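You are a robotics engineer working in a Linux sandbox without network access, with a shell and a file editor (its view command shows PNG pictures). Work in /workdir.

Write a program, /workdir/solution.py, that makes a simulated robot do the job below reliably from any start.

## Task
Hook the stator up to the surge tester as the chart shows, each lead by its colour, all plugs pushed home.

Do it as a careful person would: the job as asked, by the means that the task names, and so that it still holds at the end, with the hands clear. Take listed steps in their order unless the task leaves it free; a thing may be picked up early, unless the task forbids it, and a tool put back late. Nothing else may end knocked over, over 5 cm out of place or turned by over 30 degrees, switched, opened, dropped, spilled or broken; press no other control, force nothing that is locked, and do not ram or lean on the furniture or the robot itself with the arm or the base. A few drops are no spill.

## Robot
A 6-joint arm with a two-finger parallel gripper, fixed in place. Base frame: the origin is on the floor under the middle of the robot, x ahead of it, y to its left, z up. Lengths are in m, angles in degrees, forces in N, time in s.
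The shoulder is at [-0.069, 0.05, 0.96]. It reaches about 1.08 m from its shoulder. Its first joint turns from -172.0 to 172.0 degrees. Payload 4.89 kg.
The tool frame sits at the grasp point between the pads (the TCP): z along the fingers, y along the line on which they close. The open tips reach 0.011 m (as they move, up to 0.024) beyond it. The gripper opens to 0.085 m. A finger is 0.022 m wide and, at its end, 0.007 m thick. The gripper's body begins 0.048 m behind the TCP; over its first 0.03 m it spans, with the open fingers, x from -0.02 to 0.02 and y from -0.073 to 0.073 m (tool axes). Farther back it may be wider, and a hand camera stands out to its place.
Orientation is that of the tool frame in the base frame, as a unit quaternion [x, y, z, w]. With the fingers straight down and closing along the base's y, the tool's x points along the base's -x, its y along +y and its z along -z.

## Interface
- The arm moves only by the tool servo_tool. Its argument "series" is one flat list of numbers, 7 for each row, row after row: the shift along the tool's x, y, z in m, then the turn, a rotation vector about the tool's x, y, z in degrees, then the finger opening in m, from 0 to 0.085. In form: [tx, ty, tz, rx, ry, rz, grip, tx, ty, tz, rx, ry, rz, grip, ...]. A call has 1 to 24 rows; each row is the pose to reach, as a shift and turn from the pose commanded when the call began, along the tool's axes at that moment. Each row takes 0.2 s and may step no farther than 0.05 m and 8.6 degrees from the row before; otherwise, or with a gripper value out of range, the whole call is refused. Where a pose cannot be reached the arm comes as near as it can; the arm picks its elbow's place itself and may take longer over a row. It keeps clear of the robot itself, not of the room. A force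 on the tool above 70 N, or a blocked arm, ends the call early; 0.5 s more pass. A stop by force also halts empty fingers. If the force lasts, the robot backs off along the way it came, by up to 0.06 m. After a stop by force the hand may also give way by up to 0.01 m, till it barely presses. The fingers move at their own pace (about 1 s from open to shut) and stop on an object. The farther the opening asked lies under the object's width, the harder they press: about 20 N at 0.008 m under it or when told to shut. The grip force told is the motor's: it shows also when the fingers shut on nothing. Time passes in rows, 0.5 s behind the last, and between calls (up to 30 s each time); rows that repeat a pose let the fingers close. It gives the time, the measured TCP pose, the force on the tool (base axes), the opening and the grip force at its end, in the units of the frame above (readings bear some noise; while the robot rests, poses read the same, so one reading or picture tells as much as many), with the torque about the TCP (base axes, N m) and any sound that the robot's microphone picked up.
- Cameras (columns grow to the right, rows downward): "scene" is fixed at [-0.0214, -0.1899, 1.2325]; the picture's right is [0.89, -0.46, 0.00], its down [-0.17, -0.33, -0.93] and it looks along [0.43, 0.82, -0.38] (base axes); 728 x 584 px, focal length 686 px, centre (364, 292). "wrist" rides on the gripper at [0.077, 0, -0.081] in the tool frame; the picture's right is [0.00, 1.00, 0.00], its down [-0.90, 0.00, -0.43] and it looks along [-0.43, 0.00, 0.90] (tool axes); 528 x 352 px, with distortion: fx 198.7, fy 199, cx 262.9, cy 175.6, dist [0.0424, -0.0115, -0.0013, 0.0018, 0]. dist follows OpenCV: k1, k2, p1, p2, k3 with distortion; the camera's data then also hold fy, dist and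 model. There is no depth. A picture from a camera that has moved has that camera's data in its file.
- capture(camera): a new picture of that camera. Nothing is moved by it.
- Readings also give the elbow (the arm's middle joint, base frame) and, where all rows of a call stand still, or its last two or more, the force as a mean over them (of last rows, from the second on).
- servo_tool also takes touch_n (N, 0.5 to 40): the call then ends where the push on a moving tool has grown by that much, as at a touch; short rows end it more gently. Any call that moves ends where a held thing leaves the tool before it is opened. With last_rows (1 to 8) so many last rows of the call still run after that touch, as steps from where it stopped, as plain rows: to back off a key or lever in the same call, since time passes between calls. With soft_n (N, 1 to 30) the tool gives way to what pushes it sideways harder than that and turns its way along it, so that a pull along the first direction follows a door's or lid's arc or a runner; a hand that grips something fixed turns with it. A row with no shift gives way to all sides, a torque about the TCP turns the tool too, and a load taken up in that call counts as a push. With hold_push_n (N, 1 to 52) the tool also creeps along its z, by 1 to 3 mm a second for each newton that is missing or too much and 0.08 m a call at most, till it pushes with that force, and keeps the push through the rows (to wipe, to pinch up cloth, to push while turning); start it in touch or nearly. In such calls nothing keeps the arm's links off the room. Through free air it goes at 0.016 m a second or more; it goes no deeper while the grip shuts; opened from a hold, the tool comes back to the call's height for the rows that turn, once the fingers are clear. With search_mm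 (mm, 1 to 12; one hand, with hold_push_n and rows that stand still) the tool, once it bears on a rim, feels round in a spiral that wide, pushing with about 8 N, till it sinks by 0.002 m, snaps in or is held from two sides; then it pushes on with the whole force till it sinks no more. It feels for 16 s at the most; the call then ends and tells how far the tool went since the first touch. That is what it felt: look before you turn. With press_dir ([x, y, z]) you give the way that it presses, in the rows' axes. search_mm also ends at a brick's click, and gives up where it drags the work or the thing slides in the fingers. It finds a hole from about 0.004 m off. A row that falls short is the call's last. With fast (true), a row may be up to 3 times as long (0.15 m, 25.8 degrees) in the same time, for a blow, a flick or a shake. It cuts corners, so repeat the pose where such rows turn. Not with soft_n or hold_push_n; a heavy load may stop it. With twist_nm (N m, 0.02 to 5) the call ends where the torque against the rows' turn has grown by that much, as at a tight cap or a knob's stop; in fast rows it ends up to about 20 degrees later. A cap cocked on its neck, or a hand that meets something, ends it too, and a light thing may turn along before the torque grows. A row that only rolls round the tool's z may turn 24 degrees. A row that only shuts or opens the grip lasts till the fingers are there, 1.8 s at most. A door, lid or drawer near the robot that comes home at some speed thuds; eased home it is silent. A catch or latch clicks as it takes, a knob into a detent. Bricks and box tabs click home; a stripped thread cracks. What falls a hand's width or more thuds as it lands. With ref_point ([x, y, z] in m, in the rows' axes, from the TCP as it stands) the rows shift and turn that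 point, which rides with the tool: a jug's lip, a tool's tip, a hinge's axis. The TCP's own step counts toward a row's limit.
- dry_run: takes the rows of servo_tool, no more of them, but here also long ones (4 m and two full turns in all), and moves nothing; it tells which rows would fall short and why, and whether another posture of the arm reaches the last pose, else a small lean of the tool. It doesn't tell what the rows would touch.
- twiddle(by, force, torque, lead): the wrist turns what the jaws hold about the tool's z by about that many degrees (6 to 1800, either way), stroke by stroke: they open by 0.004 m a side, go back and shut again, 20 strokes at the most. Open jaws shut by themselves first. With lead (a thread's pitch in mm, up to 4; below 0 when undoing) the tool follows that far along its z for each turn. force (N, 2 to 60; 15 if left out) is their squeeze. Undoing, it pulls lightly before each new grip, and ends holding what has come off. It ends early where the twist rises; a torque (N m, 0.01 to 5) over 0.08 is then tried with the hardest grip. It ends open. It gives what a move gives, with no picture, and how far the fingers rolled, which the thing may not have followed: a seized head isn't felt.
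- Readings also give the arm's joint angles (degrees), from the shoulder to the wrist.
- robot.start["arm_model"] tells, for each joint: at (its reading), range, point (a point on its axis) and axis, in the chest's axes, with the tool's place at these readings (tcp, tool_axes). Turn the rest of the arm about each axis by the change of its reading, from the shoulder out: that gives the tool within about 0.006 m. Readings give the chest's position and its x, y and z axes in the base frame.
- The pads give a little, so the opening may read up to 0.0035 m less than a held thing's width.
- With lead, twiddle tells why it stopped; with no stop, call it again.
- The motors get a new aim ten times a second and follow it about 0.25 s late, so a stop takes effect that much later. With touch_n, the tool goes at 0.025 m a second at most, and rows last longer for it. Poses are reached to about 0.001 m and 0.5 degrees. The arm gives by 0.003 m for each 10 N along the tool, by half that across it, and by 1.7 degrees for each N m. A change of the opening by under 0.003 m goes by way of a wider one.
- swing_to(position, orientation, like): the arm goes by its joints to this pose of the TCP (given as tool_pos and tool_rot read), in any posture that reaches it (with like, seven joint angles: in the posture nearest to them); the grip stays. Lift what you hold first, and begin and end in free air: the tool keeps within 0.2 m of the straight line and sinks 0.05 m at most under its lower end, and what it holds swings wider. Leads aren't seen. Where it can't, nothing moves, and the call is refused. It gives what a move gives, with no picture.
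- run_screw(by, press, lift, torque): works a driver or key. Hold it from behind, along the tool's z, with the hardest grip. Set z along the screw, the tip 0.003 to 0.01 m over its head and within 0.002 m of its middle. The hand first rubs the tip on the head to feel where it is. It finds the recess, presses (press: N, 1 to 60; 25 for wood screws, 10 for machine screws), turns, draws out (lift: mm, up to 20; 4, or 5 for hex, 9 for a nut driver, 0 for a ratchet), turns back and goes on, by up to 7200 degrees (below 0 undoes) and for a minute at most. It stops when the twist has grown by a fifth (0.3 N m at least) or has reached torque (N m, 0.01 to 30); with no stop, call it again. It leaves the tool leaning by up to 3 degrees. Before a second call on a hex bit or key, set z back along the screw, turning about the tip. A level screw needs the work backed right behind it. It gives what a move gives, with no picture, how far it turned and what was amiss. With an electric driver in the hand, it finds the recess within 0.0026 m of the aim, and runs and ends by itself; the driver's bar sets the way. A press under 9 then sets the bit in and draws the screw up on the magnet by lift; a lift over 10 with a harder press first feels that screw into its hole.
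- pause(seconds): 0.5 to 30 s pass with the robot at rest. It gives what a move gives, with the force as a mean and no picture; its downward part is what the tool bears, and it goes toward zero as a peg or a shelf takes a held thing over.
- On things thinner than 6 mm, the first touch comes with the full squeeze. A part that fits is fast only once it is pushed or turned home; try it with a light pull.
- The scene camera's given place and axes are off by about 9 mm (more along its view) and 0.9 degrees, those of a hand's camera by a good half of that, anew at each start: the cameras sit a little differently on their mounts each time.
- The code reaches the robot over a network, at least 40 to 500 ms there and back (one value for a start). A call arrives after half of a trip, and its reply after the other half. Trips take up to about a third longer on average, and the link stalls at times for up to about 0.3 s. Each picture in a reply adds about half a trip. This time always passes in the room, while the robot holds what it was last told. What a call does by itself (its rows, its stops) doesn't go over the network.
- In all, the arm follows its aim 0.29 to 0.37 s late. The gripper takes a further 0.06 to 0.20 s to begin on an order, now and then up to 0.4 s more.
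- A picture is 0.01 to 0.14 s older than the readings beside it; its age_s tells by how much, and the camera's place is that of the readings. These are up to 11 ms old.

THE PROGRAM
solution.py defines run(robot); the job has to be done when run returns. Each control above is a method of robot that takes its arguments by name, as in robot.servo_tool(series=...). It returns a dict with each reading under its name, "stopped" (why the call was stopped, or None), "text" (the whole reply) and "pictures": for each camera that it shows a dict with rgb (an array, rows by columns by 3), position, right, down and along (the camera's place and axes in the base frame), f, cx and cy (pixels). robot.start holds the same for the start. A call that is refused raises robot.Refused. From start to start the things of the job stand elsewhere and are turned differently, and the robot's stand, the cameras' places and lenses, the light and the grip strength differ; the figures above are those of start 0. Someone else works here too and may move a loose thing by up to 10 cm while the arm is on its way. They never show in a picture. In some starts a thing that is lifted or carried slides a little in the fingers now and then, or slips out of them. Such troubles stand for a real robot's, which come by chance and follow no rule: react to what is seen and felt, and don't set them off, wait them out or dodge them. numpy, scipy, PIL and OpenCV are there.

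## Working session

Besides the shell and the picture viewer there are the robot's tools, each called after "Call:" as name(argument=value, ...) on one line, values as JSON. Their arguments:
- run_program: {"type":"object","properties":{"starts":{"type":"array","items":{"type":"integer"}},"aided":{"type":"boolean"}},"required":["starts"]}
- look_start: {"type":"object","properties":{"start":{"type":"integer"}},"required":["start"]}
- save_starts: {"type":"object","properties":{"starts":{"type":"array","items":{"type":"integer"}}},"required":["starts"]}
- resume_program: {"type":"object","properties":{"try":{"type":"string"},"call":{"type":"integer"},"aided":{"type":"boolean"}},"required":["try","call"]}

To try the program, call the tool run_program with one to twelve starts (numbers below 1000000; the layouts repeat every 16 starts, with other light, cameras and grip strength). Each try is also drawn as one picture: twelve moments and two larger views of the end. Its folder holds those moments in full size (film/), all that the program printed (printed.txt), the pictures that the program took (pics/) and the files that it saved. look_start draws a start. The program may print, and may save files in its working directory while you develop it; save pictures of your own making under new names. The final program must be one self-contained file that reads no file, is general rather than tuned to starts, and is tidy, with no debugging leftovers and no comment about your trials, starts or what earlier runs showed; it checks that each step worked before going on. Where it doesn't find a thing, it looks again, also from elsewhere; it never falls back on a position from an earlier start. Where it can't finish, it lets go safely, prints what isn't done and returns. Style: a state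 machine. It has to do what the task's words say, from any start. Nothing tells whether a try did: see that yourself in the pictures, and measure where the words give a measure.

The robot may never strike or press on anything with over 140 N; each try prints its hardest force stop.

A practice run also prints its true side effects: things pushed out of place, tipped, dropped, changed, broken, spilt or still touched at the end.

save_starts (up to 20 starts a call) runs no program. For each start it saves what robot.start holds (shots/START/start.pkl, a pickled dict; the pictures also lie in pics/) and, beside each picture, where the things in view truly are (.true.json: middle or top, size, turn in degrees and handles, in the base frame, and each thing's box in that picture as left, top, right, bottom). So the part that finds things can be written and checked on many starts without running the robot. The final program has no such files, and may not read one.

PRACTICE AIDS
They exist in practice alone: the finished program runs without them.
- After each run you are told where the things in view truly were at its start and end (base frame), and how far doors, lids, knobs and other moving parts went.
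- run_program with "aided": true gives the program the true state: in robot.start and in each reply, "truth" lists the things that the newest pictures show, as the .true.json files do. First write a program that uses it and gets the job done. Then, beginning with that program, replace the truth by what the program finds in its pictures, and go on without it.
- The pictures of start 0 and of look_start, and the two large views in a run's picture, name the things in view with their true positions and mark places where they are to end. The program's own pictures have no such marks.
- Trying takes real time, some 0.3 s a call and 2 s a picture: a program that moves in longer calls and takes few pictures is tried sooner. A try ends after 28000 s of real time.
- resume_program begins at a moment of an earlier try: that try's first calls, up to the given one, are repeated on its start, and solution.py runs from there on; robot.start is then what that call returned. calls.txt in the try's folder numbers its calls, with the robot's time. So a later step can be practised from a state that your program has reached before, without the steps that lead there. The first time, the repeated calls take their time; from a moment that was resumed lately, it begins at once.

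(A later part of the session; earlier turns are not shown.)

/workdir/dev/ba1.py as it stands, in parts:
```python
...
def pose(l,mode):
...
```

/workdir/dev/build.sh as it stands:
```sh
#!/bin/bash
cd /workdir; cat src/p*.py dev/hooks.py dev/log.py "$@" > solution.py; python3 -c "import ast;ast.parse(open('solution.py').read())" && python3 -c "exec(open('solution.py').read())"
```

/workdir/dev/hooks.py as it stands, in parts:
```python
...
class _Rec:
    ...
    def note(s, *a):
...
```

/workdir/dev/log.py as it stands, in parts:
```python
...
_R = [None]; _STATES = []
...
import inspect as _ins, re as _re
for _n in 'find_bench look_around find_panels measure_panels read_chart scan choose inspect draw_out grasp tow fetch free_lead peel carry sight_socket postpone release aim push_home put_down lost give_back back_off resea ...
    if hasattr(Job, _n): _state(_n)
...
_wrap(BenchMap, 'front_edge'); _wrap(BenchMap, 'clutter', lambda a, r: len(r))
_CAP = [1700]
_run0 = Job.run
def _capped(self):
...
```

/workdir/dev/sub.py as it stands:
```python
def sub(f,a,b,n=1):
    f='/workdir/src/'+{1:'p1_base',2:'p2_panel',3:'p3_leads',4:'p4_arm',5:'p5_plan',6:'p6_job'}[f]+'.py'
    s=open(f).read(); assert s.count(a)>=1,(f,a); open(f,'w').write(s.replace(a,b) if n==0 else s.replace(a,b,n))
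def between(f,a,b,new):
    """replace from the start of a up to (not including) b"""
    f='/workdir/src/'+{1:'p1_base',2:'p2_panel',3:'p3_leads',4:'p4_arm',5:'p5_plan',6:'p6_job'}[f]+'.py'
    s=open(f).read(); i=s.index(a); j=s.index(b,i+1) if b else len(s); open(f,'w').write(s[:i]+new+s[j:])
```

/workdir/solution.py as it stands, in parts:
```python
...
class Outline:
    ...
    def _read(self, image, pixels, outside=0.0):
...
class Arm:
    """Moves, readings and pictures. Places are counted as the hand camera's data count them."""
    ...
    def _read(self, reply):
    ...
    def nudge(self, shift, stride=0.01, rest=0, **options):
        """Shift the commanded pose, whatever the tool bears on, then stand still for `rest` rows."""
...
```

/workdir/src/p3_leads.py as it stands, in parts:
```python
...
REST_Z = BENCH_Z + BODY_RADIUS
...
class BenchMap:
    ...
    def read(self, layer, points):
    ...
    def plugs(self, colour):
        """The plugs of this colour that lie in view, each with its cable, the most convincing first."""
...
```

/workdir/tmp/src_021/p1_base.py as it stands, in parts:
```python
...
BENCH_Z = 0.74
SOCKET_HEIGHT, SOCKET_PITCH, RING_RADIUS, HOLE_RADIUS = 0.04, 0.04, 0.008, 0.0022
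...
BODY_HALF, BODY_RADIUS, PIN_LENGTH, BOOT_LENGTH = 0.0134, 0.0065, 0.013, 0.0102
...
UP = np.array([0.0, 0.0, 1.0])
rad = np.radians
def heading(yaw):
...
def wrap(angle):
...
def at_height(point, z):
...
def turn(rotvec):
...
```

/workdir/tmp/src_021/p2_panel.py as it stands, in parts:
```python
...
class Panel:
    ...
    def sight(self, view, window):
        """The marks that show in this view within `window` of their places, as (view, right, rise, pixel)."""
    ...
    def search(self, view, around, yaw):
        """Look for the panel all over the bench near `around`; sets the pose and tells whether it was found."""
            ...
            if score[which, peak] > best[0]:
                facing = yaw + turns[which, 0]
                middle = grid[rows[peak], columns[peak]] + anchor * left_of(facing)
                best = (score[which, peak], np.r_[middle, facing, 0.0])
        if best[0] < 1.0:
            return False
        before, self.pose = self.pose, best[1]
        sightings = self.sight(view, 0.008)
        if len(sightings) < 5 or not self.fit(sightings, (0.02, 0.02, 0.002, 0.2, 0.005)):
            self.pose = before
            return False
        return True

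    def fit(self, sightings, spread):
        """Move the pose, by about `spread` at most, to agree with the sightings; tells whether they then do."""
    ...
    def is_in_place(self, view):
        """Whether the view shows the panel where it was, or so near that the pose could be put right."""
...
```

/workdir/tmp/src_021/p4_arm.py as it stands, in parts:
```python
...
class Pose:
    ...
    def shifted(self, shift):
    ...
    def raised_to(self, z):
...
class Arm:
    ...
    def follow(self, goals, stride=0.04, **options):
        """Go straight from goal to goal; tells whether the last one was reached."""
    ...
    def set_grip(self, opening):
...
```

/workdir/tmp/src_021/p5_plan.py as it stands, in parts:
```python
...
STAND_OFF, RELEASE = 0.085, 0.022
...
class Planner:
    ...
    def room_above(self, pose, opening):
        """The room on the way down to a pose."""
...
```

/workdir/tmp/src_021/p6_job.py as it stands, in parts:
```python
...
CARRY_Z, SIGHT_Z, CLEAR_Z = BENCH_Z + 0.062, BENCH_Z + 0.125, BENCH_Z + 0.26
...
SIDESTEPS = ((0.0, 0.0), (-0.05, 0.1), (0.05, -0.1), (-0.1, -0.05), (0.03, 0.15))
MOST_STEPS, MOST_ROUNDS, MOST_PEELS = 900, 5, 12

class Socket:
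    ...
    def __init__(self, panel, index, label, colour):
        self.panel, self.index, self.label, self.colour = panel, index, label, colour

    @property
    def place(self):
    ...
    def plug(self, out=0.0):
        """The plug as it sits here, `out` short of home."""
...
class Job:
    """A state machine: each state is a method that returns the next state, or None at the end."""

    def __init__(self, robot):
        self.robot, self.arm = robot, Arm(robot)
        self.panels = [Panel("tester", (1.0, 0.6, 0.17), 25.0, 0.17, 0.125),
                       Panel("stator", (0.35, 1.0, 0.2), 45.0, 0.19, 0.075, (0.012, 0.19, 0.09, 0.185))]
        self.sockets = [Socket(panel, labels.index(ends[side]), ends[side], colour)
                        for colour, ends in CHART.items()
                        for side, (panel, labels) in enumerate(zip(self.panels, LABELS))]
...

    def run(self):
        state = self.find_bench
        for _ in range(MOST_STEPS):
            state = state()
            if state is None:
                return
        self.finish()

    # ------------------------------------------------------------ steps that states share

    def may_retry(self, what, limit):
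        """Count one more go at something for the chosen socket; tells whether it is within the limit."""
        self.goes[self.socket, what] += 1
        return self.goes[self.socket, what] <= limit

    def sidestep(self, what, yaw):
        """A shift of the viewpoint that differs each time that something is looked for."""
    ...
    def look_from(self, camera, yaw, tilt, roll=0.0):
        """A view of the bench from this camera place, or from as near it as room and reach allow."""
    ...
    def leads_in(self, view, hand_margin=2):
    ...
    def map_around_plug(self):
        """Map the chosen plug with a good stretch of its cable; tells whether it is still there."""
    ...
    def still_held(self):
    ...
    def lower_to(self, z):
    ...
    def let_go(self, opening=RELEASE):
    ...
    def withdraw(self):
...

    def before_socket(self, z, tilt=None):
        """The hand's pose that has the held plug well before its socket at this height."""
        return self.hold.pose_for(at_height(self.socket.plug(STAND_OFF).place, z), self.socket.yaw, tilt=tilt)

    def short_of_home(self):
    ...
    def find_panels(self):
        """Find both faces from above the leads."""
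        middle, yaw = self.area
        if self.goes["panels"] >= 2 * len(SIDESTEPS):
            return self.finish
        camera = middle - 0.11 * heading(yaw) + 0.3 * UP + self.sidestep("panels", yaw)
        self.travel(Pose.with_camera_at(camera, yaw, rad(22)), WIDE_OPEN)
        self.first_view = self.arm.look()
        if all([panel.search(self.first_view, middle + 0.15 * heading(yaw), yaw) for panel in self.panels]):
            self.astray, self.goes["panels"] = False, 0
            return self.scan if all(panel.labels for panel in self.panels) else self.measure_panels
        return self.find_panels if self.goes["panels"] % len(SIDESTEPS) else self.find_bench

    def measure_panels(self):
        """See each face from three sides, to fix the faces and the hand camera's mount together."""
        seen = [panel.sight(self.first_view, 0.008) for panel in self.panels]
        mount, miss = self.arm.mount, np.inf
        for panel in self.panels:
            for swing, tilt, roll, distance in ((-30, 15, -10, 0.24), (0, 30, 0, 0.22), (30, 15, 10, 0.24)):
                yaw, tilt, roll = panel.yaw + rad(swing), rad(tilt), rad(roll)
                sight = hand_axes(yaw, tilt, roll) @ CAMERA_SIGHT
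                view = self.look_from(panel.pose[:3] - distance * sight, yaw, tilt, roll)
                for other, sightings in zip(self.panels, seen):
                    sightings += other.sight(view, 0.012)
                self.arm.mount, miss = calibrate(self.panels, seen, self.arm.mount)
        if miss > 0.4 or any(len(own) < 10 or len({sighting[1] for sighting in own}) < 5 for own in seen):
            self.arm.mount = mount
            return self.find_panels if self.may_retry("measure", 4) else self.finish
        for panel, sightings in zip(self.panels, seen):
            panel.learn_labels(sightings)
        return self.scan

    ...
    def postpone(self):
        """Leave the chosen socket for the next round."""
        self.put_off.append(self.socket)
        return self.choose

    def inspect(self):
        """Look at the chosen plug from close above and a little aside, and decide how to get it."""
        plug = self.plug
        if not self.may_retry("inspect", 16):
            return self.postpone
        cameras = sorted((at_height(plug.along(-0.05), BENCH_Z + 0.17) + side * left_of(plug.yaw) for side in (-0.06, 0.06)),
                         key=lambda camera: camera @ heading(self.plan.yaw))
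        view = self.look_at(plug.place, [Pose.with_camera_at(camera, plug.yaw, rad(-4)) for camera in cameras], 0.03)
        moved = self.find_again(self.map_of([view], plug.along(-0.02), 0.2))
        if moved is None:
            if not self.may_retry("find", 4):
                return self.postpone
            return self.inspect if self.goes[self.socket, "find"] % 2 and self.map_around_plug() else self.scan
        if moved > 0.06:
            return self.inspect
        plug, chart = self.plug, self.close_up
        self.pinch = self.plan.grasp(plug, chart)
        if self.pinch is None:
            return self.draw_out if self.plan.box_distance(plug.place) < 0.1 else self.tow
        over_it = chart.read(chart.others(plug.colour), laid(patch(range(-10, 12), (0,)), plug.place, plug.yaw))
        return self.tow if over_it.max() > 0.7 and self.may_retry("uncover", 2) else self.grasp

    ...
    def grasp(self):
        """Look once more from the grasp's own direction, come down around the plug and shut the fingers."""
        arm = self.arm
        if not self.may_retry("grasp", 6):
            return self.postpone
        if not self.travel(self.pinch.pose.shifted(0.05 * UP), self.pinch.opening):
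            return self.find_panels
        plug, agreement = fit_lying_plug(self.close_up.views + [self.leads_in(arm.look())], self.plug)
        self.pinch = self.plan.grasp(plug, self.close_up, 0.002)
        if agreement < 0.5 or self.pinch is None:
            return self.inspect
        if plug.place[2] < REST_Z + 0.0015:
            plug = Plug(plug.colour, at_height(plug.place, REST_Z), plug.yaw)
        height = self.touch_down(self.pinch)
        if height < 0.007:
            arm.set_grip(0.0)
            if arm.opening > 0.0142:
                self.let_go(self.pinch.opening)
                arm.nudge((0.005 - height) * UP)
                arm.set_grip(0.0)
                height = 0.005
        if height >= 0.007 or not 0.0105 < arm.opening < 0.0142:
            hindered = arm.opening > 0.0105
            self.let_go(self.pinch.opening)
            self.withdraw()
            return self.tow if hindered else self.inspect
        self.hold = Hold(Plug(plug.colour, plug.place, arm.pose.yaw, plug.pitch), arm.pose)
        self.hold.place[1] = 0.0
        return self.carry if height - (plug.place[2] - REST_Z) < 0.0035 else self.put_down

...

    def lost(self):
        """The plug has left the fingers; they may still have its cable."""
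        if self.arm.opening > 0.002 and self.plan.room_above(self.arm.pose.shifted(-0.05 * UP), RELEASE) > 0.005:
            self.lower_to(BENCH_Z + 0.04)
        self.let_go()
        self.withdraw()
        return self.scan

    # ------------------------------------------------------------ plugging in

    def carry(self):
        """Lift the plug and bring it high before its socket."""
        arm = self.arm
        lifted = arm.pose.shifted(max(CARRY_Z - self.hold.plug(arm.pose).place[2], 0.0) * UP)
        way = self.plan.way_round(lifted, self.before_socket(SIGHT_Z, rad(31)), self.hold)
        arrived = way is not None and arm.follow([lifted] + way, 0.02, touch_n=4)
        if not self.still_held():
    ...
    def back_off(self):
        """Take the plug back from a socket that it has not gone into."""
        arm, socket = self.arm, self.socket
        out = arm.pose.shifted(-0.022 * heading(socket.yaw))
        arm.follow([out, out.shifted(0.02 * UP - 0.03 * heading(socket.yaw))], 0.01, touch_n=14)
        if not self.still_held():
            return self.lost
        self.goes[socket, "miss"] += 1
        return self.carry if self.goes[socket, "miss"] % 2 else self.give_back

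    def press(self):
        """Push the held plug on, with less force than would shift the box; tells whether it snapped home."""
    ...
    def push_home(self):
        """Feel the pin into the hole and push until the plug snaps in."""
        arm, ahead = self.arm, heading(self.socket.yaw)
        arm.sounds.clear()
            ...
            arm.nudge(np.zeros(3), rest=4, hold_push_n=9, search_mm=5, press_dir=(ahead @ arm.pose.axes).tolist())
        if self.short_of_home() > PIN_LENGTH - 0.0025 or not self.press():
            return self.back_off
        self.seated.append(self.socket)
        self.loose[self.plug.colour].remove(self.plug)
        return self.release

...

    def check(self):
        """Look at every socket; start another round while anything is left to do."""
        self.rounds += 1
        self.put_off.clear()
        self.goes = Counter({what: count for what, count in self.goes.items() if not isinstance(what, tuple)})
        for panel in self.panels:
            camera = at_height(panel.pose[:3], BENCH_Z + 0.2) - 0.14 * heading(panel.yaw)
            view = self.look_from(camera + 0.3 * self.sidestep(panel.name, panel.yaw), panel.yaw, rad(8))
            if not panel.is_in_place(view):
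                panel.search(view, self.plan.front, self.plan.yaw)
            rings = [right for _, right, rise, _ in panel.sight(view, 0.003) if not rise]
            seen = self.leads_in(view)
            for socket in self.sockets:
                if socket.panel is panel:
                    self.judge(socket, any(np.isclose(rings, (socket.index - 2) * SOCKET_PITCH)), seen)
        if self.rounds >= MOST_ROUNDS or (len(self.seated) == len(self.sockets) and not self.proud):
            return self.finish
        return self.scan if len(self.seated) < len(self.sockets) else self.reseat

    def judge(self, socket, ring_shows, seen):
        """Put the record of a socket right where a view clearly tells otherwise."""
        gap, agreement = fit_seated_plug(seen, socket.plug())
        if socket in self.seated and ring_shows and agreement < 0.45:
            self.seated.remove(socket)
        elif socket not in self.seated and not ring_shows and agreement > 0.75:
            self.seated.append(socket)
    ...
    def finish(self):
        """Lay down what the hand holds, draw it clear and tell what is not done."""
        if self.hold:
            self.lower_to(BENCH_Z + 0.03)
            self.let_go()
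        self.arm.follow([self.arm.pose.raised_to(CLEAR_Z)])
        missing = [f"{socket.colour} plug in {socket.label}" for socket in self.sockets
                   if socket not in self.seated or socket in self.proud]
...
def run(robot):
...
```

```bash
cd /workdir && cat > tmp/e.py <<'E'
from sub import *
sub(6,'''        self.panel, self.index, self.label, self.colour = panel, index, label, colour
''','''        self.panel, self.index, self.label, self.colour = panel, index, label, colour
        self.goes, self.times_put_off = Counter(), 0
''')
between(6,'    def run(self):','    # ------------------------------------------------------------ steps that','''    def run(self):
        state = self.find_bench
        for _ in range(MOST_STEPS):
            if state == self.finish:
                break
            try:
                state = state()
            except (self.robot.Refused, ValueError, IndexError, cv2.error) as trouble:
                print(f"Step {state.__name__} failed: {trouble}")
                self.goes["trouble"] += 1
                state = self.start_over if self.goes["trouble"] <= MOST_TROUBLES else self.finish
        self.finish()

''')
sub(6,'''    """A state machine: each state is a method that returns the next state, or None at the end."""''','''    """A state machine: each state is a method that returns the next state; `finish` is the last."""''')
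sub(6,'MOST_STEPS, MOST_ROUNDS, MOST_PEELS = 900, 5, 12','MOST_STEPS, MOST_ROUNDS, MOST_PEELS, MOST_TROUBLES = 900, 5, 12, 6')
sub(6,'''        self.goes[self.socket, what] += 1
        return self.goes[self.socket, what] <= limit
''','''        self.socket.goes[what] += 1
        return self.socket.goes[what] <= limit

    def take_up_again(self, sockets):
        for socket in sockets:
            socket.goes.clear()
        self.put_off = [socket for socket in self.put_off if socket not in sockets]
''')
sub(6,'''self.goes[self.socket, "find"] % 2 and self.map_around_plug() else self.scan''','''self.socket.goes["find"] % 2 and self.map_around_plug() else self.find_panels''')
sub(6,'''        self.goes[socket, "miss"] += 1
        return self.carry if self.goes[socket, "miss"] % 2 else self.give_back''','''        socket.goes["miss"] += 1
        return self.carry if socket.goes["miss"] % 2 else self.give_back''')
sub(6,'''            self.arm.mount = mount
            return self.find_panels if self.may_retry("measure", 4) else self.finish''','''            self.arm.mount = mount
            self.goes["measure"] += 1
            return self.find_panels if self.goes["measure"] < len(SIDESTEPS) else self.finish''')
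sub(6,'''        if all([panel.search(self.first_view, middle + 0.15 * heading(yaw), yaw) for panel in self.panels]):
''','''        if all([panel.search(self.first_view, middle + 0.15 * heading(yaw), yaw)
                or (panel.labels and panel.is_in_place(self.first_view)) for panel in self.panels]):
''')
sub(6,'''        """Leave the chosen socket for the next round."""
        self.put_off.append(self.socket)
''','''        """Leave the chosen socket till other plugs are out of the way."""
        self.put_off.append(self.socket)
        self.socket.times_put_off += 1
''')
sub(6,'''        return self.carry if height - (plug.place[2] - REST_Z) < 0.0035 else self.put_down''',
'''        shallowness = height - (plug.place[2] - REST_Z)
        if shallowness > 0.0035 or (shallowness > 0.0015 and self.may_retry("deepen", 2)):
            return self.put_down
        return self.carry''')
between(6,'    def lost(self):','    # ------------------------------------------------------------ plugging in','''    def lost(self):
        """The plug has left the fingers. They may still have its cable, and it may have stayed in its socket."""
        if self.arm.opening > 0.002 and self.plan.room_above(self.arm.pose.shifted(-0.05 * UP), RELEASE) > 0.005:
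            self.lower_to(BENCH_Z + 0.04)
        self.let_go()
        self.withdraw()
        self.review(self.socket.panel)
        return self.scan

    def start_over(self):
        """After a step that could not be carried out: free the hand and look at everything afresh."""
        self.free_hand()
        return self.find_panels if self.area else self.find_bench

''')
sub(6,'''    def before_socket(self, z''','''    def free_hand(self):
        """Lay down what the hand holds and raise it clear."""
        if self.arm.grip == 0.0:
            self.lower_to(BENCH_Z + 0.03)
            self.let_go()
        self.arm.follow([self.arm.pose.raised_to(CLEAR_Z)])

    def before_socket(self, z''')
sub(6,'''        if self.short_of_home() > PIN_LENGTH - 0.0025 or not self.press():
            return self.back_off
        self.seated.append(self.socket)
        self.loose[self.plug.colour].remove(self.plug)
''','''        if not self.still_held() or self.short_of_home() > PIN_LENGTH - 0.0025 or not self.press():
            return self.back_off
        self.seated.append(self.socket)
        self.loose[self.plug.colour].remove(self.plug)
        self.take_up_again([socket for socket in self.put_off if socket.times_put_off < 3])
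''')
between(6,'    def check(self):','    def judge(','''    def check(self):
        """Look at every socket; start another round while anything is left to do."""
        self.rounds += 1
        self.take_up_again(self.sockets)
        for panel in self.panels:
            self.review(panel)
        if self.rounds >= MOST_ROUNDS or (len(self.seated) == len(self.sockets) and not self.proud):
            return self.finish
        return self.scan if len(self.seated) < len(self.sockets) else self.reseat

    def review(self, panel):
        """Look at a panel's sockets, from elsewhere if need be, and see which have their plugs."""
        for _ in SIDESTEPS:
            camera = at_height(panel.pose[:3], BENCH_Z + 0.2) - 0.14 * heading(panel.yaw)
            view = self.look_from(camera + 0.3 * self.sidestep(panel.name, panel.yaw), panel.yaw, rad(8))
            if panel.is_in_place(view) or panel.search(view, self.plan.front, self.plan.yaw):
                rings = [right for _, right, rise, _ in panel.sight(view, 0.003) if not rise]
                seen = self.leads_in(view)
                for socket in self.sockets:
                    if socket.panel is panel:
                        self.judge(socket, any(np.isclose(rings, (socket.index - 2) * SOCKET_PITCH)), seen)
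                return

''')
sub(6,'''        """Lay down what the hand holds, draw it clear and tell what is not done."""
        if self.hold:
            self.lower_to(BENCH_Z + 0.03)
            self.let_go()
        self.arm.follow([self.arm.pose.raised_to(CLEAR_Z)])
''','''        """Leave the hand empty and clear, and tell what is not done."""
        self.free_hand()
''')
sub(2,'''        if len(sightings) < 5 or not self.fit(''','''        if len(sightings) < (3 if self.labels else 5) or not self.fit(''')
E
dev/py tmp/e.py && python3 - <<'E'
s=open('/workdir/dev/log.py').read()
i=s.index('_run0 = Job.run')
s=s[:i]+'''_choose = Job.choose
def choose(self):
    return _choose(self) if self.arm.reply['time_s'] < _CAP[0] else self.finish
Job.choose = choose
'''
s=s.replace("_CAP = [1700]","_CAP = [2500]").replace("lost give_back","lost start_over give_back")
open('/workdir/dev/log.py','w').write(s)
E
grep -n "self.goes\[" src/p6_job.py; dev/build.sh; cat dev/st.py
```

```text
62:                self.goes["trouble"] += 1
63:                state = self.start_over if self.goes["trouble"] <= MOST_TROUBLES else self.finish
80:        ahead, aside = SIDESTEPS[self.goes[what] % len(SIDESTEPS)]
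81:        self.goes[what] += 1
274:        if self.goes["panels"] >= 2 * len(SIDESTEPS):
281:            self.astray, self.goes["panels"] = False, 0
283:        return self.find_panels if self.goes["panels"] % len(SIDESTEPS) else self.find_bench
299:            self.goes["measure"] += 1
300:            return self.find_panels if self.goes["measure"] < len(SIDESTEPS) else self.finish
320:        if self.pinned() and self.goes["peel"] < MOST_PEELS:
340:            return self.goes[self.end_of(*entry)] // 3, deepest, -depths[entry[0]]
411:        self.goes["peel"] += 1
413:            self.goes[self.end_of(plug, panel)] += 1
import sys,re
S=dict(inspect='i',grasp='g',carry='c',sight_socket='s',aim='a',push_home='p',release='r',choose='',scan='SCAN',give_back='GB',put_down='PD',find_panels='FP',measure_panels='MP',find_bench='FB',back_off='BO',draw_out='DRAW',postpone='POST')
for run in sys.argv[1:]:
    out=[];n=0;last=None
    for l in open(f'/workdir/runs/{run}/trace.txt'):
        if l[0].isdigit(): n=int(l.split()[0])
        elif l.startswith('# ====='):
            w=l.split(); st=w[2]; lab=w[3] if len(w)>4 else ''
            if st=='choose': last=None; continue
            if last is None and st=='inspect': out.append(f'| {lab}@{n}'); last=lab
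            s=S.get(st,st.upper()); out.append(s+(f'@{n}' if s not in 'i g c s a p r PD'.split() else ''))
    out=out[:400]
    print(run,(' '.join(out).replace('i g c s a p r','ok').replace('i g c s a','igcsa').replace('i g c s','igcs').replace('i g c','igc'))[:900])
```

```bash
cd /workdir && cat > dev/chaos.py <<'E'

# ======== fault injection (development only)
_rng = [None]; _left = {'box': 2, 'drop': 2, 'slide': 2, 'boom': 1}
def _chance(job, what, p):
    if _rng[0] is None: _rng[0] = np.random.default_rng(int(abs(job.arm.offset[0]) * 1e9 + abs(job.arm.chest[0]) * 1e7 + job.robot.start['pictures']['wrist']['rgb'].sum()) % 2**31)
    if _left[what] and _rng[0].random() < p:
        _left[what] -= 1; print('fault', what, 'call', _R[0].n, 'seated', len(job.seated)); _R[0].note('FAULT', what); return True
_inspect, _sight, _aim = Job.inspect, Job.sight_socket, Job.aim
def inspect(self):
    if _chance(self, 'box', 0.12):
        r = _rng[0]; panel = self.socket.panel if r.random() < 0.7 else self.panels[r.integers(2)]
        a = r.uniform(0, 2 * np.pi); d = r.uniform(0.02, 0.09)
        panel.pose = panel.pose + np.r_[d * heading(a), rad(r.uniform(-10, 10)), 0]; print('   ', panel.name, round(d, 3), 'dir', round(np.degrees(wrap(a - panel.yaw))))
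    return _inspect(self)
def sight_socket(self):
    if _chance(self, 'drop', 0.15):
        self.arm.set_grip(0.025); self.arm.set_grip(0.0)
    elif _chance(self, 'boom', 0.06):
        raise ValueError('injected')
    return _sight(self)
def aim(self):
    if _chance(self, 'slide', 0.15):
        r = _rng[0]; self.hold.place = self.hold.place + np.array([r.uniform(-0.003, 0.003), 0, r.uniform(-0.004, 0.001)])
        self.hold.axis = turn(np.array([0, rad(r.uniform(-15, 15)), 0])) @ self.hold.axis
    return _aim(self)
Job.inspect, Job.sight_socket, Job.aim = inspect, sight_socket, aim
E
dev/build.sh dev/chaos.py
```

```text
(no output)
```

Call:
run_program(starts=[64,67,68,69,71,72])

```text
start 64: the program ran to its end; ended at 801 s after 398 calls; force stops 0; side effects: none; picture: runs/022_start64/film.png
truly, at the start (base frame, m): red test lead middle [0.297, 0.558, 0.743]; red test plug middle [0.295, 0.816, 0.746], turned 3.0 degrees; red test plug middle [0.298, 0.3, 0.746], turned 7.0 degrees; yellow test lead middle [0.374, 0.655, 0.743]; yellow test plug middle [0.394, 0.909, 0.746], turned -7.0 degrees; yellow test plug middle [0.358, 0.4, 0.746], turned 170.0 degrees; blue test lead middle [0.266, 0.575, 0.743]; blue test plug middle [0.262, 0.833, 0.746], turned 3.0 degrees; blue test plug middle [0.269, 0.317, 0.746], turned 172.0 degrees; black test lead middle [0.449, 0.467, 0.743]; black test plug middle [0.422, 0.723, 0.746], turned 8.0 degrees; black test plug middle [0.474, 0.21, 0.746], turned 172.0 degrees; green test lead middle [0.366, 0.652, 0.744]; green test plug middle [0.439, 0.899, 0.746], turned 167.0 degrees; green test plug middle [0.317, 0.401, 0.746], turned -3.0 degrees
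truly, at the end (base frame, m): red test lead middle [0.358, 0.581, 0.763]; red test plug middle [0.465, 0.758, 0.78], turned -87.0 degrees; red test plug middle [0.454, 0.415, 0.78], turned -174.0 degrees; yellow test lead middle [0.384, 0.531, 0.761]; yellow test plug middle [0.465, 0.718, 0.78], turned -85.0 degrees; yellow test plug middle [0.464, 0.336, 0.78], turned -82.0 degrees; blue test lead middle [0.325, 0.579, 0.759]; blue test plug middle [0.465, 0.678, 0.78], turned -95.0 degrees; blue test plug middle [0.443, 0.494, 0.78], turned -86.0 degrees; black test lead middle [0.344, 0.509, 0.758]; black test plug middle [0.465, 0.638, 0.78], turned -89.0 degrees; black test plug middle [0.459, 0.375, 0.78], turned -83.0 degrees; green test lead middle [0.343, 0.57, 0.759]; green test plug middle [0.464, 0.598, 0.78], turned 88.0 degrees; green test plug middle [0.448, 0.454, 0.78], turned -82.0 degrees; stator contact block middle [0.56, 0.43, 0.831], turned -82.0 degrees
fault boom call 39 seated 0
Step sight_socket failed: injected
fault slide call 111 seated 1
fault slide call 171 seated 3
All ten plugs are home.
10 seated; {'scan': 2, 'inspect': 13, 'start_over': 1, 'draw_out': 1, 'back_off': 1, 'put_down': 1, 'check': 1} pushes 11 last finish

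start 67: the program ran to its end; ended at 886 s after 430 calls; force stops 0; side effects: none; picture: runs/022_start67/film.png
truly, at the start (base frame, m): red test lead middle [0.395, 0.66, 0.743]; red test plug middle [0.411, 0.918, 0.746], turned 2.0 degrees; red test plug middle [0.377, 0.402, 0.746], turned 23.0 degrees; yellow test lead middle [0.467, 0.573, 0.743]; yellow test plug middle [0.471, 0.83, 0.746], turned 1.0 degrees; yellow test plug middle [0.462, 0.314, 0.746], turned 176.0 degrees; blue test lead middle [0.34, 0.521, 0.743]; blue test plug middle [0.341, 0.779, 0.746], turned 2.0 degrees; blue test plug middle [0.338, 0.263, 0.746], turned 172.0 degrees; black test lead middle [0.511, 0.505, 0.743]; black test plug middle [0.498, 0.762, 0.746], turned 5.0 degrees; black test plug middle [0.522, 0.247, 0.746], turned 170.0 degrees; green test lead middle [0.406, 0.579, 0.743]; green test plug middle [0.338, 0.823, 0.746], turned 31.0 degrees; green test plug middle [0.423, 0.323, 0.746], turned -179.0 degrees
truly, at the end (base frame, m): red test lead middle [0.465, 0.613, 0.763]; red test plug middle [0.555, 0.749, 0.78], turned -124.0 degrees; red test plug middle [0.563, 0.428, 0.78], turned 78.0 degrees; yellow test lead middle [0.45, 0.532, 0.756]; yellow test plug middle [0.553, 0.709, 0.78], turned -70.0 degrees; yellow test plug middle [0.547, 0.35, 0.78], turned -109.0 degrees; blue test lead middle [0.433, 0.601, 0.762]; blue test plug middle [0.551, 0.669, 0.78], turned -93.0 degrees; blue test plug middle [0.58, 0.506, 0.78], turned -102.0 degrees; black test lead middle [0.439, 0.508, 0.753]; black test plug middle [0.549, 0.629, 0.78], turned -86.0 degrees; black test plug middle [0.555, 0.389, 0.78], turned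 -103.0 degrees; green test lead middle [0.447, 0.561, 0.761]; green test plug middle [0.547, 0.589, 0.78], turned -94.0 degrees; green test plug middle [0.572, 0.467, 0.78], turned 78.0 degrees; stator contact block middle [0.668, 0.406, 0.831], turned -102.0 degrees
fault slide call 130 seated 3
fault box call 231 seated 7
    tester 0.042 dir 129
fault drop call 286 seated 8
fault box call 333 seated 8
    stator 0.046 dir -146
All ten plugs are home.
10 seated; {'scan': 4, 'inspect': 13, 'back_off': 1, 'lost': 1, 'give_back': 2, 'put_down': 2, 'check': 1} pushes 11 last finish

start 68: the program ran to its end; ended at 904 s after 449 calls; force stops 0; side effects: none; picture: runs/022_start68/film.png
truly, at the start (base frame, m): red test lead middle [0.551, -0.289, 0.743]; red test plug middle [0.552, -0.031, 0.746], turned 2.0 degrees; red test plug middle [0.548, -0.547, 0.746], turned 9.0 degrees; yellow test lead middle [0.653, -0.179, 0.743]; yellow test plug middle [0.631, 0.078, 0.746], turned 5.0 degrees; yellow test plug middle [0.669, -0.437, 0.746], turned 177.0 degrees; blue test lead middle [0.58, -0.387, 0.744]; blue test plug middle [0.517, -0.137, 0.746], turned 13.0 degrees; blue test plug middle [0.641, -0.638, 0.746], turned -167.0 degrees; black test lead middle [0.698, -0.346, 0.743]; black test plug middle [0.661, -0.091, 0.746], turned 10.0 degrees; black test plug middle [0.733, -0.602, 0.746], turned 174.0 degrees; green test lead middle [0.635, -0.277, 0.743]; green test plug middle [0.591, -0.022, 0.746], turned 13.0 degrees; green test plug middle [0.68, -0.531, 0.746], turned 128.0 degrees; surge tester middle [0.849, -0.165, 0.803], turned -93.0 degrees
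truly, at the end (base frame, m): red test lead middle [0.639, -0.238, 0.759]; red test plug middle [0.756, -0.08, 0.78], turned -51.0 degrees; red test plug middle [0.74, -0.407, 0.78], turned -116.0 degrees; yellow test lead middle [0.642, -0.294, 0.758]; yellow test plug middle [0.754, -0.12, 0.78], turned -92.0 degrees; yellow test plug middle [0.726, -0.486, 0.78], turned -102.0 degrees; blue test lead middle [0.623, -0.254, 0.759]; blue test plug middle [0.752, -0.16, 0.78], turned -89.0 degrees; blue test plug middle [0.755, -0.329, 0.78], turned 91.0 degrees; black test lead middle [0.623, -0.311, 0.755]; black test plug middle [0.75, -0.2, 0.78], turned -93.0 degrees; black test plug middle [0.733, -0.447, 0.78], turned -163.0 degrees; green test lead middle [0.622, -0.282, 0.76]; green test plug middle [0.748, -0.24, 0.78], turned -94.0 degrees; green test plug middle [0.747, -0.368, 0.78], turned 97.0 degrees; stator contact block middle [0.846, -0.427, 0.831], turned -100.0 degrees
fault drop call 132 seated 2
fault drop call 164 seated 2
fault slide call 167 seated 2
fault boom call 283 seated 5
Step sight_socket failed: injected
fault box call 411 seated 9
    tester 0.067 dir 74
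All ten plugs are home.
10 seated; {'scan': 4, 'inspect': 14, 'tow': 1, 'lost': 2, 'start_over': 1, 'check': 1} pushes 10 last finish

start 69: the program ran to its end; ended at 1089 s after 516 calls; force stops 0; side effects: none; picture: runs/022_start69/film.png
truly, at the start (base frame, m): red test lead middle [0.344, -0.526, 0.744]; red test plug middle [0.513, -0.333, 0.746], turned -40.0 degrees; red test plug middle [0.17, -0.713, 0.747], turned 160.0 degrees; yellow test lead middle [0.466, -0.561, 0.743]; yellow test plug middle [0.647, -0.381, 0.746], turned -41.0 degrees; yellow test plug middle [0.281, -0.733, 0.747], turned -63.0 degrees; blue test lead middle [0.29, -0.589, 0.744]; blue test plug middle [0.477, -0.413, 0.746], turned 136.0 degrees; blue test plug middle [0.107, -0.769, 0.746], turned -42.0 degrees; black test lead middle [0.358, -0.741, 0.743]; black test plug middle [0.544, -0.562, 0.746], turned -44.0 degrees; black test plug middle [0.173, -0.921, 0.746], turned 130.0 degrees; green test lead middle [0.396, -0.61, 0.744]; green test plug middle [0.609, -0.471, 0.746], turned -71.0 degrees; green test plug middle [0.197, -0.772, 0.746], turned 126.0 degrees
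truly, at the end (base frame, m): red test lead middle [0.364, -0.62, 0.759]; red test plug middle [0.562, -0.575, 0.78], turned -122.0 degrees; red test plug middle [0.313, -0.782, 0.78], turned -138.0 degrees; yellow test lead middle [0.326, -0.663, 0.76]; yellow test plug middle [0.541, -0.609, 0.78], turned -121.0 degrees; yellow test plug middle [0.259, -0.841, 0.78], turned 47.0 degrees; blue test lead middle [0.34, -0.61, 0.756]; blue test plug middle [0.52, -0.643, 0.78], turned 64.0 degrees; blue test plug middle [0.367, -0.723, 0.78], turned 49.0 degrees; black test lead middle [0.309, -0.675, 0.756]; black test plug middle [0.499, -0.677, 0.78], turned 61.0 degrees; black test plug middle [0.285, -0.811, 0.78], turned 42.0 degrees; green test lead middle [0.353, -0.654, 0.754]; green test plug middle [0.478, -0.711, 0.78], turned -122.0 degrees; green test plug middle [0.34, -0.753, 0.78], turned 50.0 degrees; stator contact block middle [0.391, -0.855, 0.831], turned -133.0 degrees
fault box call 95 seated 2
    stator 0.081 dir 129
fault slide call 298 seated 4
fault drop call 401 seated 7
All ten plugs are home.
10 seated; {'scan': 3, 'inspect': 24, 'draw_out': 7, 'postpone': 1, 'tow': 2, 'put_down': 1, 'lost': 1, 'check': 1} pushes 10 last finish

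start 71: the program ran to its end; ended at 812 s after 365 calls; force stops 0; side effects: none; picture: runs/022_start71/film.png
truly, at the start (base frame, m): red test lead middle [0.308, 0.47, 0.743]; red test plug middle [0.295, 0.728, 0.746], turned 6.0 degrees; red test plug middle [0.321, 0.212, 0.746], turned 9.0 degrees; yellow test lead middle [0.44, 0.678, 0.743]; yellow test plug middle [0.451, 0.935, 0.746], turned 0.0 degrees; yellow test plug middle [0.428, 0.42, 0.746], turned 173.0 degrees; blue test lead middle [0.251, 0.585, 0.743]; blue test plug middle [0.26, 0.843, 0.746], turned 0.0 degrees; blue test plug middle [0.241, 0.327, 0.746], turned 169.0 degrees; black test lead middle [0.383, 0.548, 0.743]; black test plug middle [0.398, 0.806, 0.746], turned -3.0 degrees; black test plug middle [0.366, 0.29, 0.746], turned 168.0 degrees; green test lead middle [0.415, 0.503, 0.743]; green test plug middle [0.405, 0.759, 0.746], turned 11.0 degrees; green test plug middle [0.401, 0.245, 0.746], turned 116.0 degrees; small rotor middle [0.41, 0.125, 0.807], turned -90.0 degrees
truly, at the end (base frame, m): red test lead middle [0.357, 0.56, 0.757]; red test plug middle [0.469, 0.726, 0.78], turned -80.0 degrees; red test plug middle [0.471, 0.415, 0.78], turned 83.0 degrees; yellow test lead middle [0.363, 0.511, 0.757]; yellow test plug middle [0.476, 0.686, 0.78], turned -79.0 degrees; yellow test plug middle [0.458, 0.336, 0.78], turned -104.0 degrees; blue test lead middle [0.349, 0.563, 0.76]; blue test plug middle [0.482, 0.647, 0.78], turned -79.0 degrees; blue test plug middle [0.483, 0.494, 0.78], turned 82.0 degrees; black test lead middle [0.368, 0.507, 0.759]; black test plug middle [0.486, 0.607, 0.78], turned -109.0 degrees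; black test plug middle [0.464, 0.375, 0.78], turned -98.0 degrees; green test lead middle [0.352, 0.52, 0.761]; green test plug middle [0.494, 0.568, 0.78], turned 100.0 degrees; green test plug middle [0.477, 0.454, 0.78], turned 66.0 degrees; stator contact block middle [0.576, 0.399, 0.831], turned -99.0 degrees
fault box call 58 seated 1
    stator 0.031 dir 48
fault boom call 92 seated 1
Step sight_socket failed: injected
fault slide call 176 seated 3
fault slide call 228 seated 5
All ten plugs are home.
10 seated; {'scan': 2, 'inspect': 13, 'put_down': 1, 'start_over': 1, 'check': 1} pushes 10 last finish

start 72: the program ran to its end; ended at 1191 s after 553 calls; force stops 0; side effects: none; picture: runs/022_start72/film.png
truly, at the start (base frame, m): red test lead middle [0.361, 0.415, 0.743]; red test plug middle [0.336, 0.672, 0.746], turned 8.0 degrees; red test plug middle [0.384, 0.158, 0.746], turned 12.0 degrees; yellow test lead middle [0.448, 0.416, 0.744]; yellow test plug middle [0.424, 0.669, 0.747], turned 175.0 degrees; yellow test plug middle [0.475, 0.162, 0.746], turned 6.0 degrees; blue test lead middle [0.304, 0.539, 0.743]; blue test plug middle [0.301, 0.797, 0.746], turned 3.0 degrees; blue test plug middle [0.305, 0.281, 0.746], turned 172.0 degrees; black test lead middle [0.458, 0.552, 0.743]; black test plug middle [0.45, 0.81, 0.746], turned 0.0 degrees; black test plug middle [0.485, 0.297, 0.747], turned -158.0 degrees; green test lead middle [0.406, 0.459, 0.743]; green test plug middle [0.379, 0.716, 0.746], turned 8.0 degrees; green test plug middle [0.432, 0.202, 0.746], turned 174.0 degrees
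truly, at the end (base frame, m): red test lead middle [0.398, 0.495, 0.755]; red test plug middle [0.484, 0.693, 0.78], turned -71.0 degrees; red test plug middle [0.49, 0.366, 0.78], turned -90.0 degrees; yellow test lead middle [0.414, 0.457, 0.755]; yellow test plug middle [0.493, 0.654, 0.78], turned -76.0 degrees; yellow test plug middle [0.491, 0.286, 0.78], turned -89.0 degrees; blue test lead middle [0.368, 0.525, 0.756]; blue test plug middle [0.505, 0.616, 0.78], turned -77.0 degrees; blue test plug middle [0.489, 0.446, 0.78], turned 91.0 degrees; black test lead middle [0.402, 0.45, 0.759]; black test plug middle [0.515, 0.578, 0.78], turned -80.0 degrees; black test plug middle [0.491, 0.326, 0.78], turned 90.0 degrees; green test lead middle [0.393, 0.464, 0.755]; green test plug middle [0.525, 0.539, 0.78], turned -76.0 degrees; green test plug middle [0.49, 0.406, 0.78], turned 96.0 degrees; stator contact block middle [0.597, 0.367, 0.831], turned -89.0 degrees
fault boom call 73 seated 0
Step sight_socket failed: injected
fault slide call 188 seated 3
fault box call 226 seated 4
    stator 0.033 dir -95
fault drop call 242 seated 4
fault drop call 292 seated 4
fault box call 361 seated 5
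    tester 0.025 dir -25
fault slide call 467 seated 8
All ten plugs are home.
10 seated; {'scan': 5, 'inspect': 21, 'draw_out': 2, 'put_down': 4, 'start_over': 1, 'give_back': 3, 'lost': 2, 'check': 2} pushes 10 last finish
```

```bash
cd /workdir; for s in 71 72; do grep "fit_seated_plug" runs/022_start$s/trace.txt | tail -10 | sed 's/# fit_seated_plug -> //' | tr '\n' ' '; echo; done; python3 dev/st.py 022_start71 022_start72; grep -n -A14 "push_home SENSE" runs/022_start71/trace.txt | grep -v capture | sed "s/'//g; s/, /,/g" | cut -c1-330;  grep -n -A12 "push_home B " runs/022_start72/trace.txt | grep -v capture | sed "s/'//g; s/, /,/g" | cut -c1-330
```

```text
[red, -0.0004, 1.0] [yellow, -0.0005, 1.0] [blue, 0.0001, 1.0] [black, -0.0015, 0.9643] [green, -0.0003, 1.0] [red, -0.0001, 1.0] [yellow, 0.0003, 0.9623] [blue, -0.0001, 1.0] [black, 0.0009, 0.6786] [green, -0.0001, 1.0] 
[red, -0.0009, 1.0] [yellow, 0.0003, 1.0] [blue, -0.0006, 1.0] [black, -0.0016, 1.0] [green, -0.0011, 1.0] [red, 0.0001, 1.0] [yellow, -0.0011, 1.0] [blue, 0.001, 1.0] [black, 0.0013, 0.5283] [green, -0.0, 1.0] 
022_start71 FB@0 FP@0 MP@3 SCAN@16 | V@22 ok | EARTH@50 i i g PD igc START_OVER@92 FP@95 SCAN@97 | B@103 ok | FRAME@133 ok | SENSE@161 ok | EARTH@187 ok | TH@213 ok | U@243 ok | A@271 ok | W@300 ok | C@327 ok CHECK@358 FINISH@364
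022_start72 FB@0 FP@0 MP@3 SCAN@19 | TH@25 i DRAW@28 i g PD igc START_OVER@73 FP@76 SCAN@78 | SENSE@84 ok | V@111 ok | FRAME@140 ok | B@171 i igcsa GB@190 PD ok | U@226 igcs c LOST@246 SCAN@250 | U@257 i DRAW@260 i igcsa LOST@296 SCAN@300 | U@307 igcsa GB@325 PD ok | EARTH@361 igcs c s a p r | A@393 ok | C@419 ok | W@450 ok CHECK@480 SCAN@488 | TH@494 igcsa GB@510 PD ok CHECK@544 FINISH@552
302:# ===== push_home SENSE black cpu24
303-181 t390.6 r7 {touch_n: 3} p[0.4664,0.604,0.7989] F[1.4,0.3,-0.3] w0.013 g24.9 {stopped: stopped in row 5: the force on the tool changed by as much a}
304-182 t408.4 r5 {hold_push_n: 9,search_mm: 5,press_dir: [-0.92,-0.0,0.38]} p[0.4748,0.6048,0.8037] F[-7.2,-1.0,1.0] w0.013 g24.8 {the tool went since the first touch: [0.0056,0.0002,0.0048]}
305-183 t409.9 r4  p[0.4754,0.6047,0.8038] F[-12.6,-1.3,-1.9] w0.013 g24.8 
306-184 t411.2 r3  p[0.4766,0.6051,0.8037] F[-12.7,-1.6,-2.4] w0.013 g24.7 {heard: snap}
307-185 t412.7 r4  p[0.4766,0.605,0.8036] F[-6.2,1.4,-3.5] w0.013 g24.6 
308-# press -> [True,hold[0.2,-0.0,20.0] y0.0 t22.6,hold[-0.1,-0.3,25.6] y-0.5 t22.1]
309-# ===== release SENSE black cpu24
310-186 t414.9 r3  p[0.4765,0.605,0.8036] F[-0.2,0.4,0.3] w0.0216 g0.1 
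311-187 t416.6 r5  p[0.4473,0.5997,0.8655] F[0.4,-0.1,0.1] w0.0216 g0.0 
312-# ===== choose SENSE black cpu24
313-# ===== inspect EARTH green cpu24
314-188 t418.4 r5  p[0.4259,0.6195,0.8238] F[-0.7,-0.4,0.2] w0.0297 g0.0 
316-# loose_plugs -> [green@[0.4078,0.5596,0.7465] y4.5 p-0.0 c19]
366:# ===== push_home B yellow cpu25
367-219 t473.2 r6 {touch_n: 3} p[0.472,0.6492,0.7986] F[2.3,1.6,0.0] w0.0131 g44.7 {stopped: stopped in row 6: the force on the tool changed by as much a}
368-220 t490.9 r5 {hold_push_n: 9,search_mm: 5,press_dir: [-0.92,0.0,0.4]} p[0.4778,0.6505,0.8025] F[-7.1,-1.8,-0.2] w0.0131 g44.5 {the tool went since the first touch: [0.0039,0.0008,0.0038]}
369-221 t492.5 r4  p[0.4789,0.6506,0.8025] F[-13.8,1.1,-0.9] w0.0131 g45.0 
370-222 t494.0 r3  p[0.4796,0.6511,0.8027] F[-13.8,1.3,-0.8] w0.0131 g44.1 
371-223 t495.4 r3  p[0.4797,0.6511,0.8027] F[-13.4,1.6,-0.8] w0.0131 g44.6 {heard: snap}
372-224 t497.1 r4  p[0.4797,0.6511,0.8025] F[-6.7,3.4,-1.8] w0.0131 g44.8 
373-# press -> [True,hold[-2.5,-0.1,21.9] y-0.0 t23.4,hold[-3.7,-0.1,25.6] y-0.5 t22.8]
374-# ===== release B yellow cpu25
375-225 t499.2 r3  p[0.4797,0.6511,0.8025] F[-0.4,0.1,0.0] w0.0227 g0.1 
376-226 t501.1 r5  p[0.4527,0.642,0.8641] F[-0.3,0.2,-0.1] w0.0227 g0.0 
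377-# ===== choose B yellow cpu25
378-# FAULT box
```

```bash
cd /workdir && grep -n "^18[2-7]\|^ *18[2-7]" runs/022_start71/calls.txt | cut -c1-160; cat src/p*.py > solution.py; cat >> solution.py <<'E'

def run(robot):
    import json
    class S: pass
    arm = Arm.__new__(Arm); arm.robot = robot; arm.offset = np.zeros(3); arm.sounds = []; arm.grip = 0.0; arm._read(robot.start)
    def show(tag):
        out = []
        for cam in ('scene', 'wrist'):
            for t in robot.capture(camera=cam)['truth']:
                if 'black test plug' in t['name'] or 'tester' in t['name']: out.append((t['name'][:5], t['centre']))
        print(tag, np.round(arm.pose.place, 4), np.round(arm.force, 1), sorted(set(map(str, out))))
    ahead = heading(rad(9))
    show('snap')
    for f in (14, 16, 18):
        for _ in range(3):
            arm.nudge((f + arm.force @ ahead) / 3000 * ahead, 0.0015, rest=2)
        show(f)
    arm.nudge((arm.force @ ahead + 2) / 3000 * ahead, 0.003, rest=2); show('relaxed')
    arm.set_grip(0.022); arm.nudge(0.06 * UP - 0.03 * ahead); show('released')
E
```

```text
182:182 408.4 s servo_tool
183:183 409.9 s servo_tool
184:184 411.2 s servo_tool
185:185 412.7 s servo_tool
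186:186 414.9 s servo_tool
187:187 416.6 s servo_tool
```

Call:
resume_program(try="022_start71", call=184, aided=true)

```text
start 71: the program ran to its end; ended at 430 s after 24 calls; force stops 0; side effects: none; picture: runs/023_start71/film.png
truly, at the start (base frame, m): red test lead middle [0.308, 0.47, 0.743]; red test plug middle [0.295, 0.728, 0.746], turned 6.0 degrees; red test plug middle [0.321, 0.212, 0.746], turned 9.0 degrees; yellow test lead middle [0.44, 0.678, 0.743]; yellow test plug middle [0.451, 0.935, 0.746], turned 0.0 degrees; yellow test plug middle [0.428, 0.42, 0.746], turned 173.0 degrees; blue test lead middle [0.251, 0.585, 0.743]; blue test plug middle [0.26, 0.843, 0.746], turned 0.0 degrees; blue test plug middle [0.241, 0.327, 0.746], turned 169.0 degrees; black test lead middle [0.383, 0.548, 0.743]; black test plug middle [0.398, 0.806, 0.746], turned -3.0 degrees; black test plug middle [0.366, 0.29, 0.746], turned 168.0 degrees; green test lead middle [0.415, 0.503, 0.743]; green test plug middle [0.405, 0.759, 0.746], turned 11.0 degrees; green test plug middle [0.401, 0.245, 0.746], turned 116.0 degrees; small rotor middle [0.41, 0.125, 0.807], turned -90.0 degrees
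truly, at the end (base frame, m): red test lead middle [0.308, 0.47, 0.743]; red test plug middle [0.295, 0.728, 0.747], turned 9.0 degrees; red test plug middle [0.321, 0.212, 0.747], turned 17.0 degrees; yellow test lead middle [0.362, 0.512, 0.758]; yellow test plug middle [0.475, 0.686, 0.78], turned -80.0 degrees; blue test lead middle [0.251, 0.585, 0.743]; blue test plug middle [0.259, 0.843, 0.746], turned -2.0 degrees; blue test plug middle [0.24, 0.327, 0.746], turned 177.0 degrees; black test lead middle [0.378, 0.499, 0.756]; black test plug middle [0.488, 0.607, 0.78], turned 165.0 degrees; black test plug middle [0.354, 0.271, 0.747], turned 163.0 degrees; green test lead middle [0.321, 0.469, 0.753]; green test plug middle [0.41, 0.559, 0.747], turned 95.0 degrees; green test plug middle [0.477, 0.454, 0.78], turned 54.0 degrees; surge tester middle [0.578, 0.662, 0.803], turned -81.0 degrees; stator contact block middle [0.576, 0.399, 0.831], turned -99.0 degrees
snap [0.4767 0.6047 0.8036] [-12.5  -1.9  -2.3] ["('black', [0.354, 0.271, 0.747])", "('black', [0.486, 0.607, 0.781])", "('surge', [0.578, 0.662, 0.803])"]
14 [0.4773 0.6049 0.8038] [-12.8  -1.9  -4. ] ["('black', [0.354, 0.271, 0.747])", "('black', [0.487, 0.607, 0.781])", "('surge', [0.578, 0.662, 0.803])"]
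16 [0.4787 0.6056 0.8036] [-16.   -2.4  -2.3] ["('black', [0.354, 0.271, 0.747])", "('black', [0.488, 0.607, 0.781])", "('surge', [0.578, 0.662, 0.803])"]
18 [0.4799 0.6055 0.804 ] [-15.7  -2.3  -1.6] ["('black', [0.354, 0.271, 0.747])", "('black', [0.488, 0.607, 0.781])", "('surge', [0.578, 0.662, 0.803])"]
relaxed [0.4798 0.6054 0.804 ] [-6.4  1.  -2.8] ["('black', [0.354, 0.271, 0.747])", "('black', [0.488, 0.607, 0.781])", "('surge', [0.578, 0.662, 0.803])"]
released [0.4521 0.6005 0.8652] [-0.1 -0.5 -0.4] ["('black', [0.354, 0.271, 0.747])", "('black', [0.488, 0.607, 0.78])", "('surge', [0.578, 0.662, 0.803])"]
```

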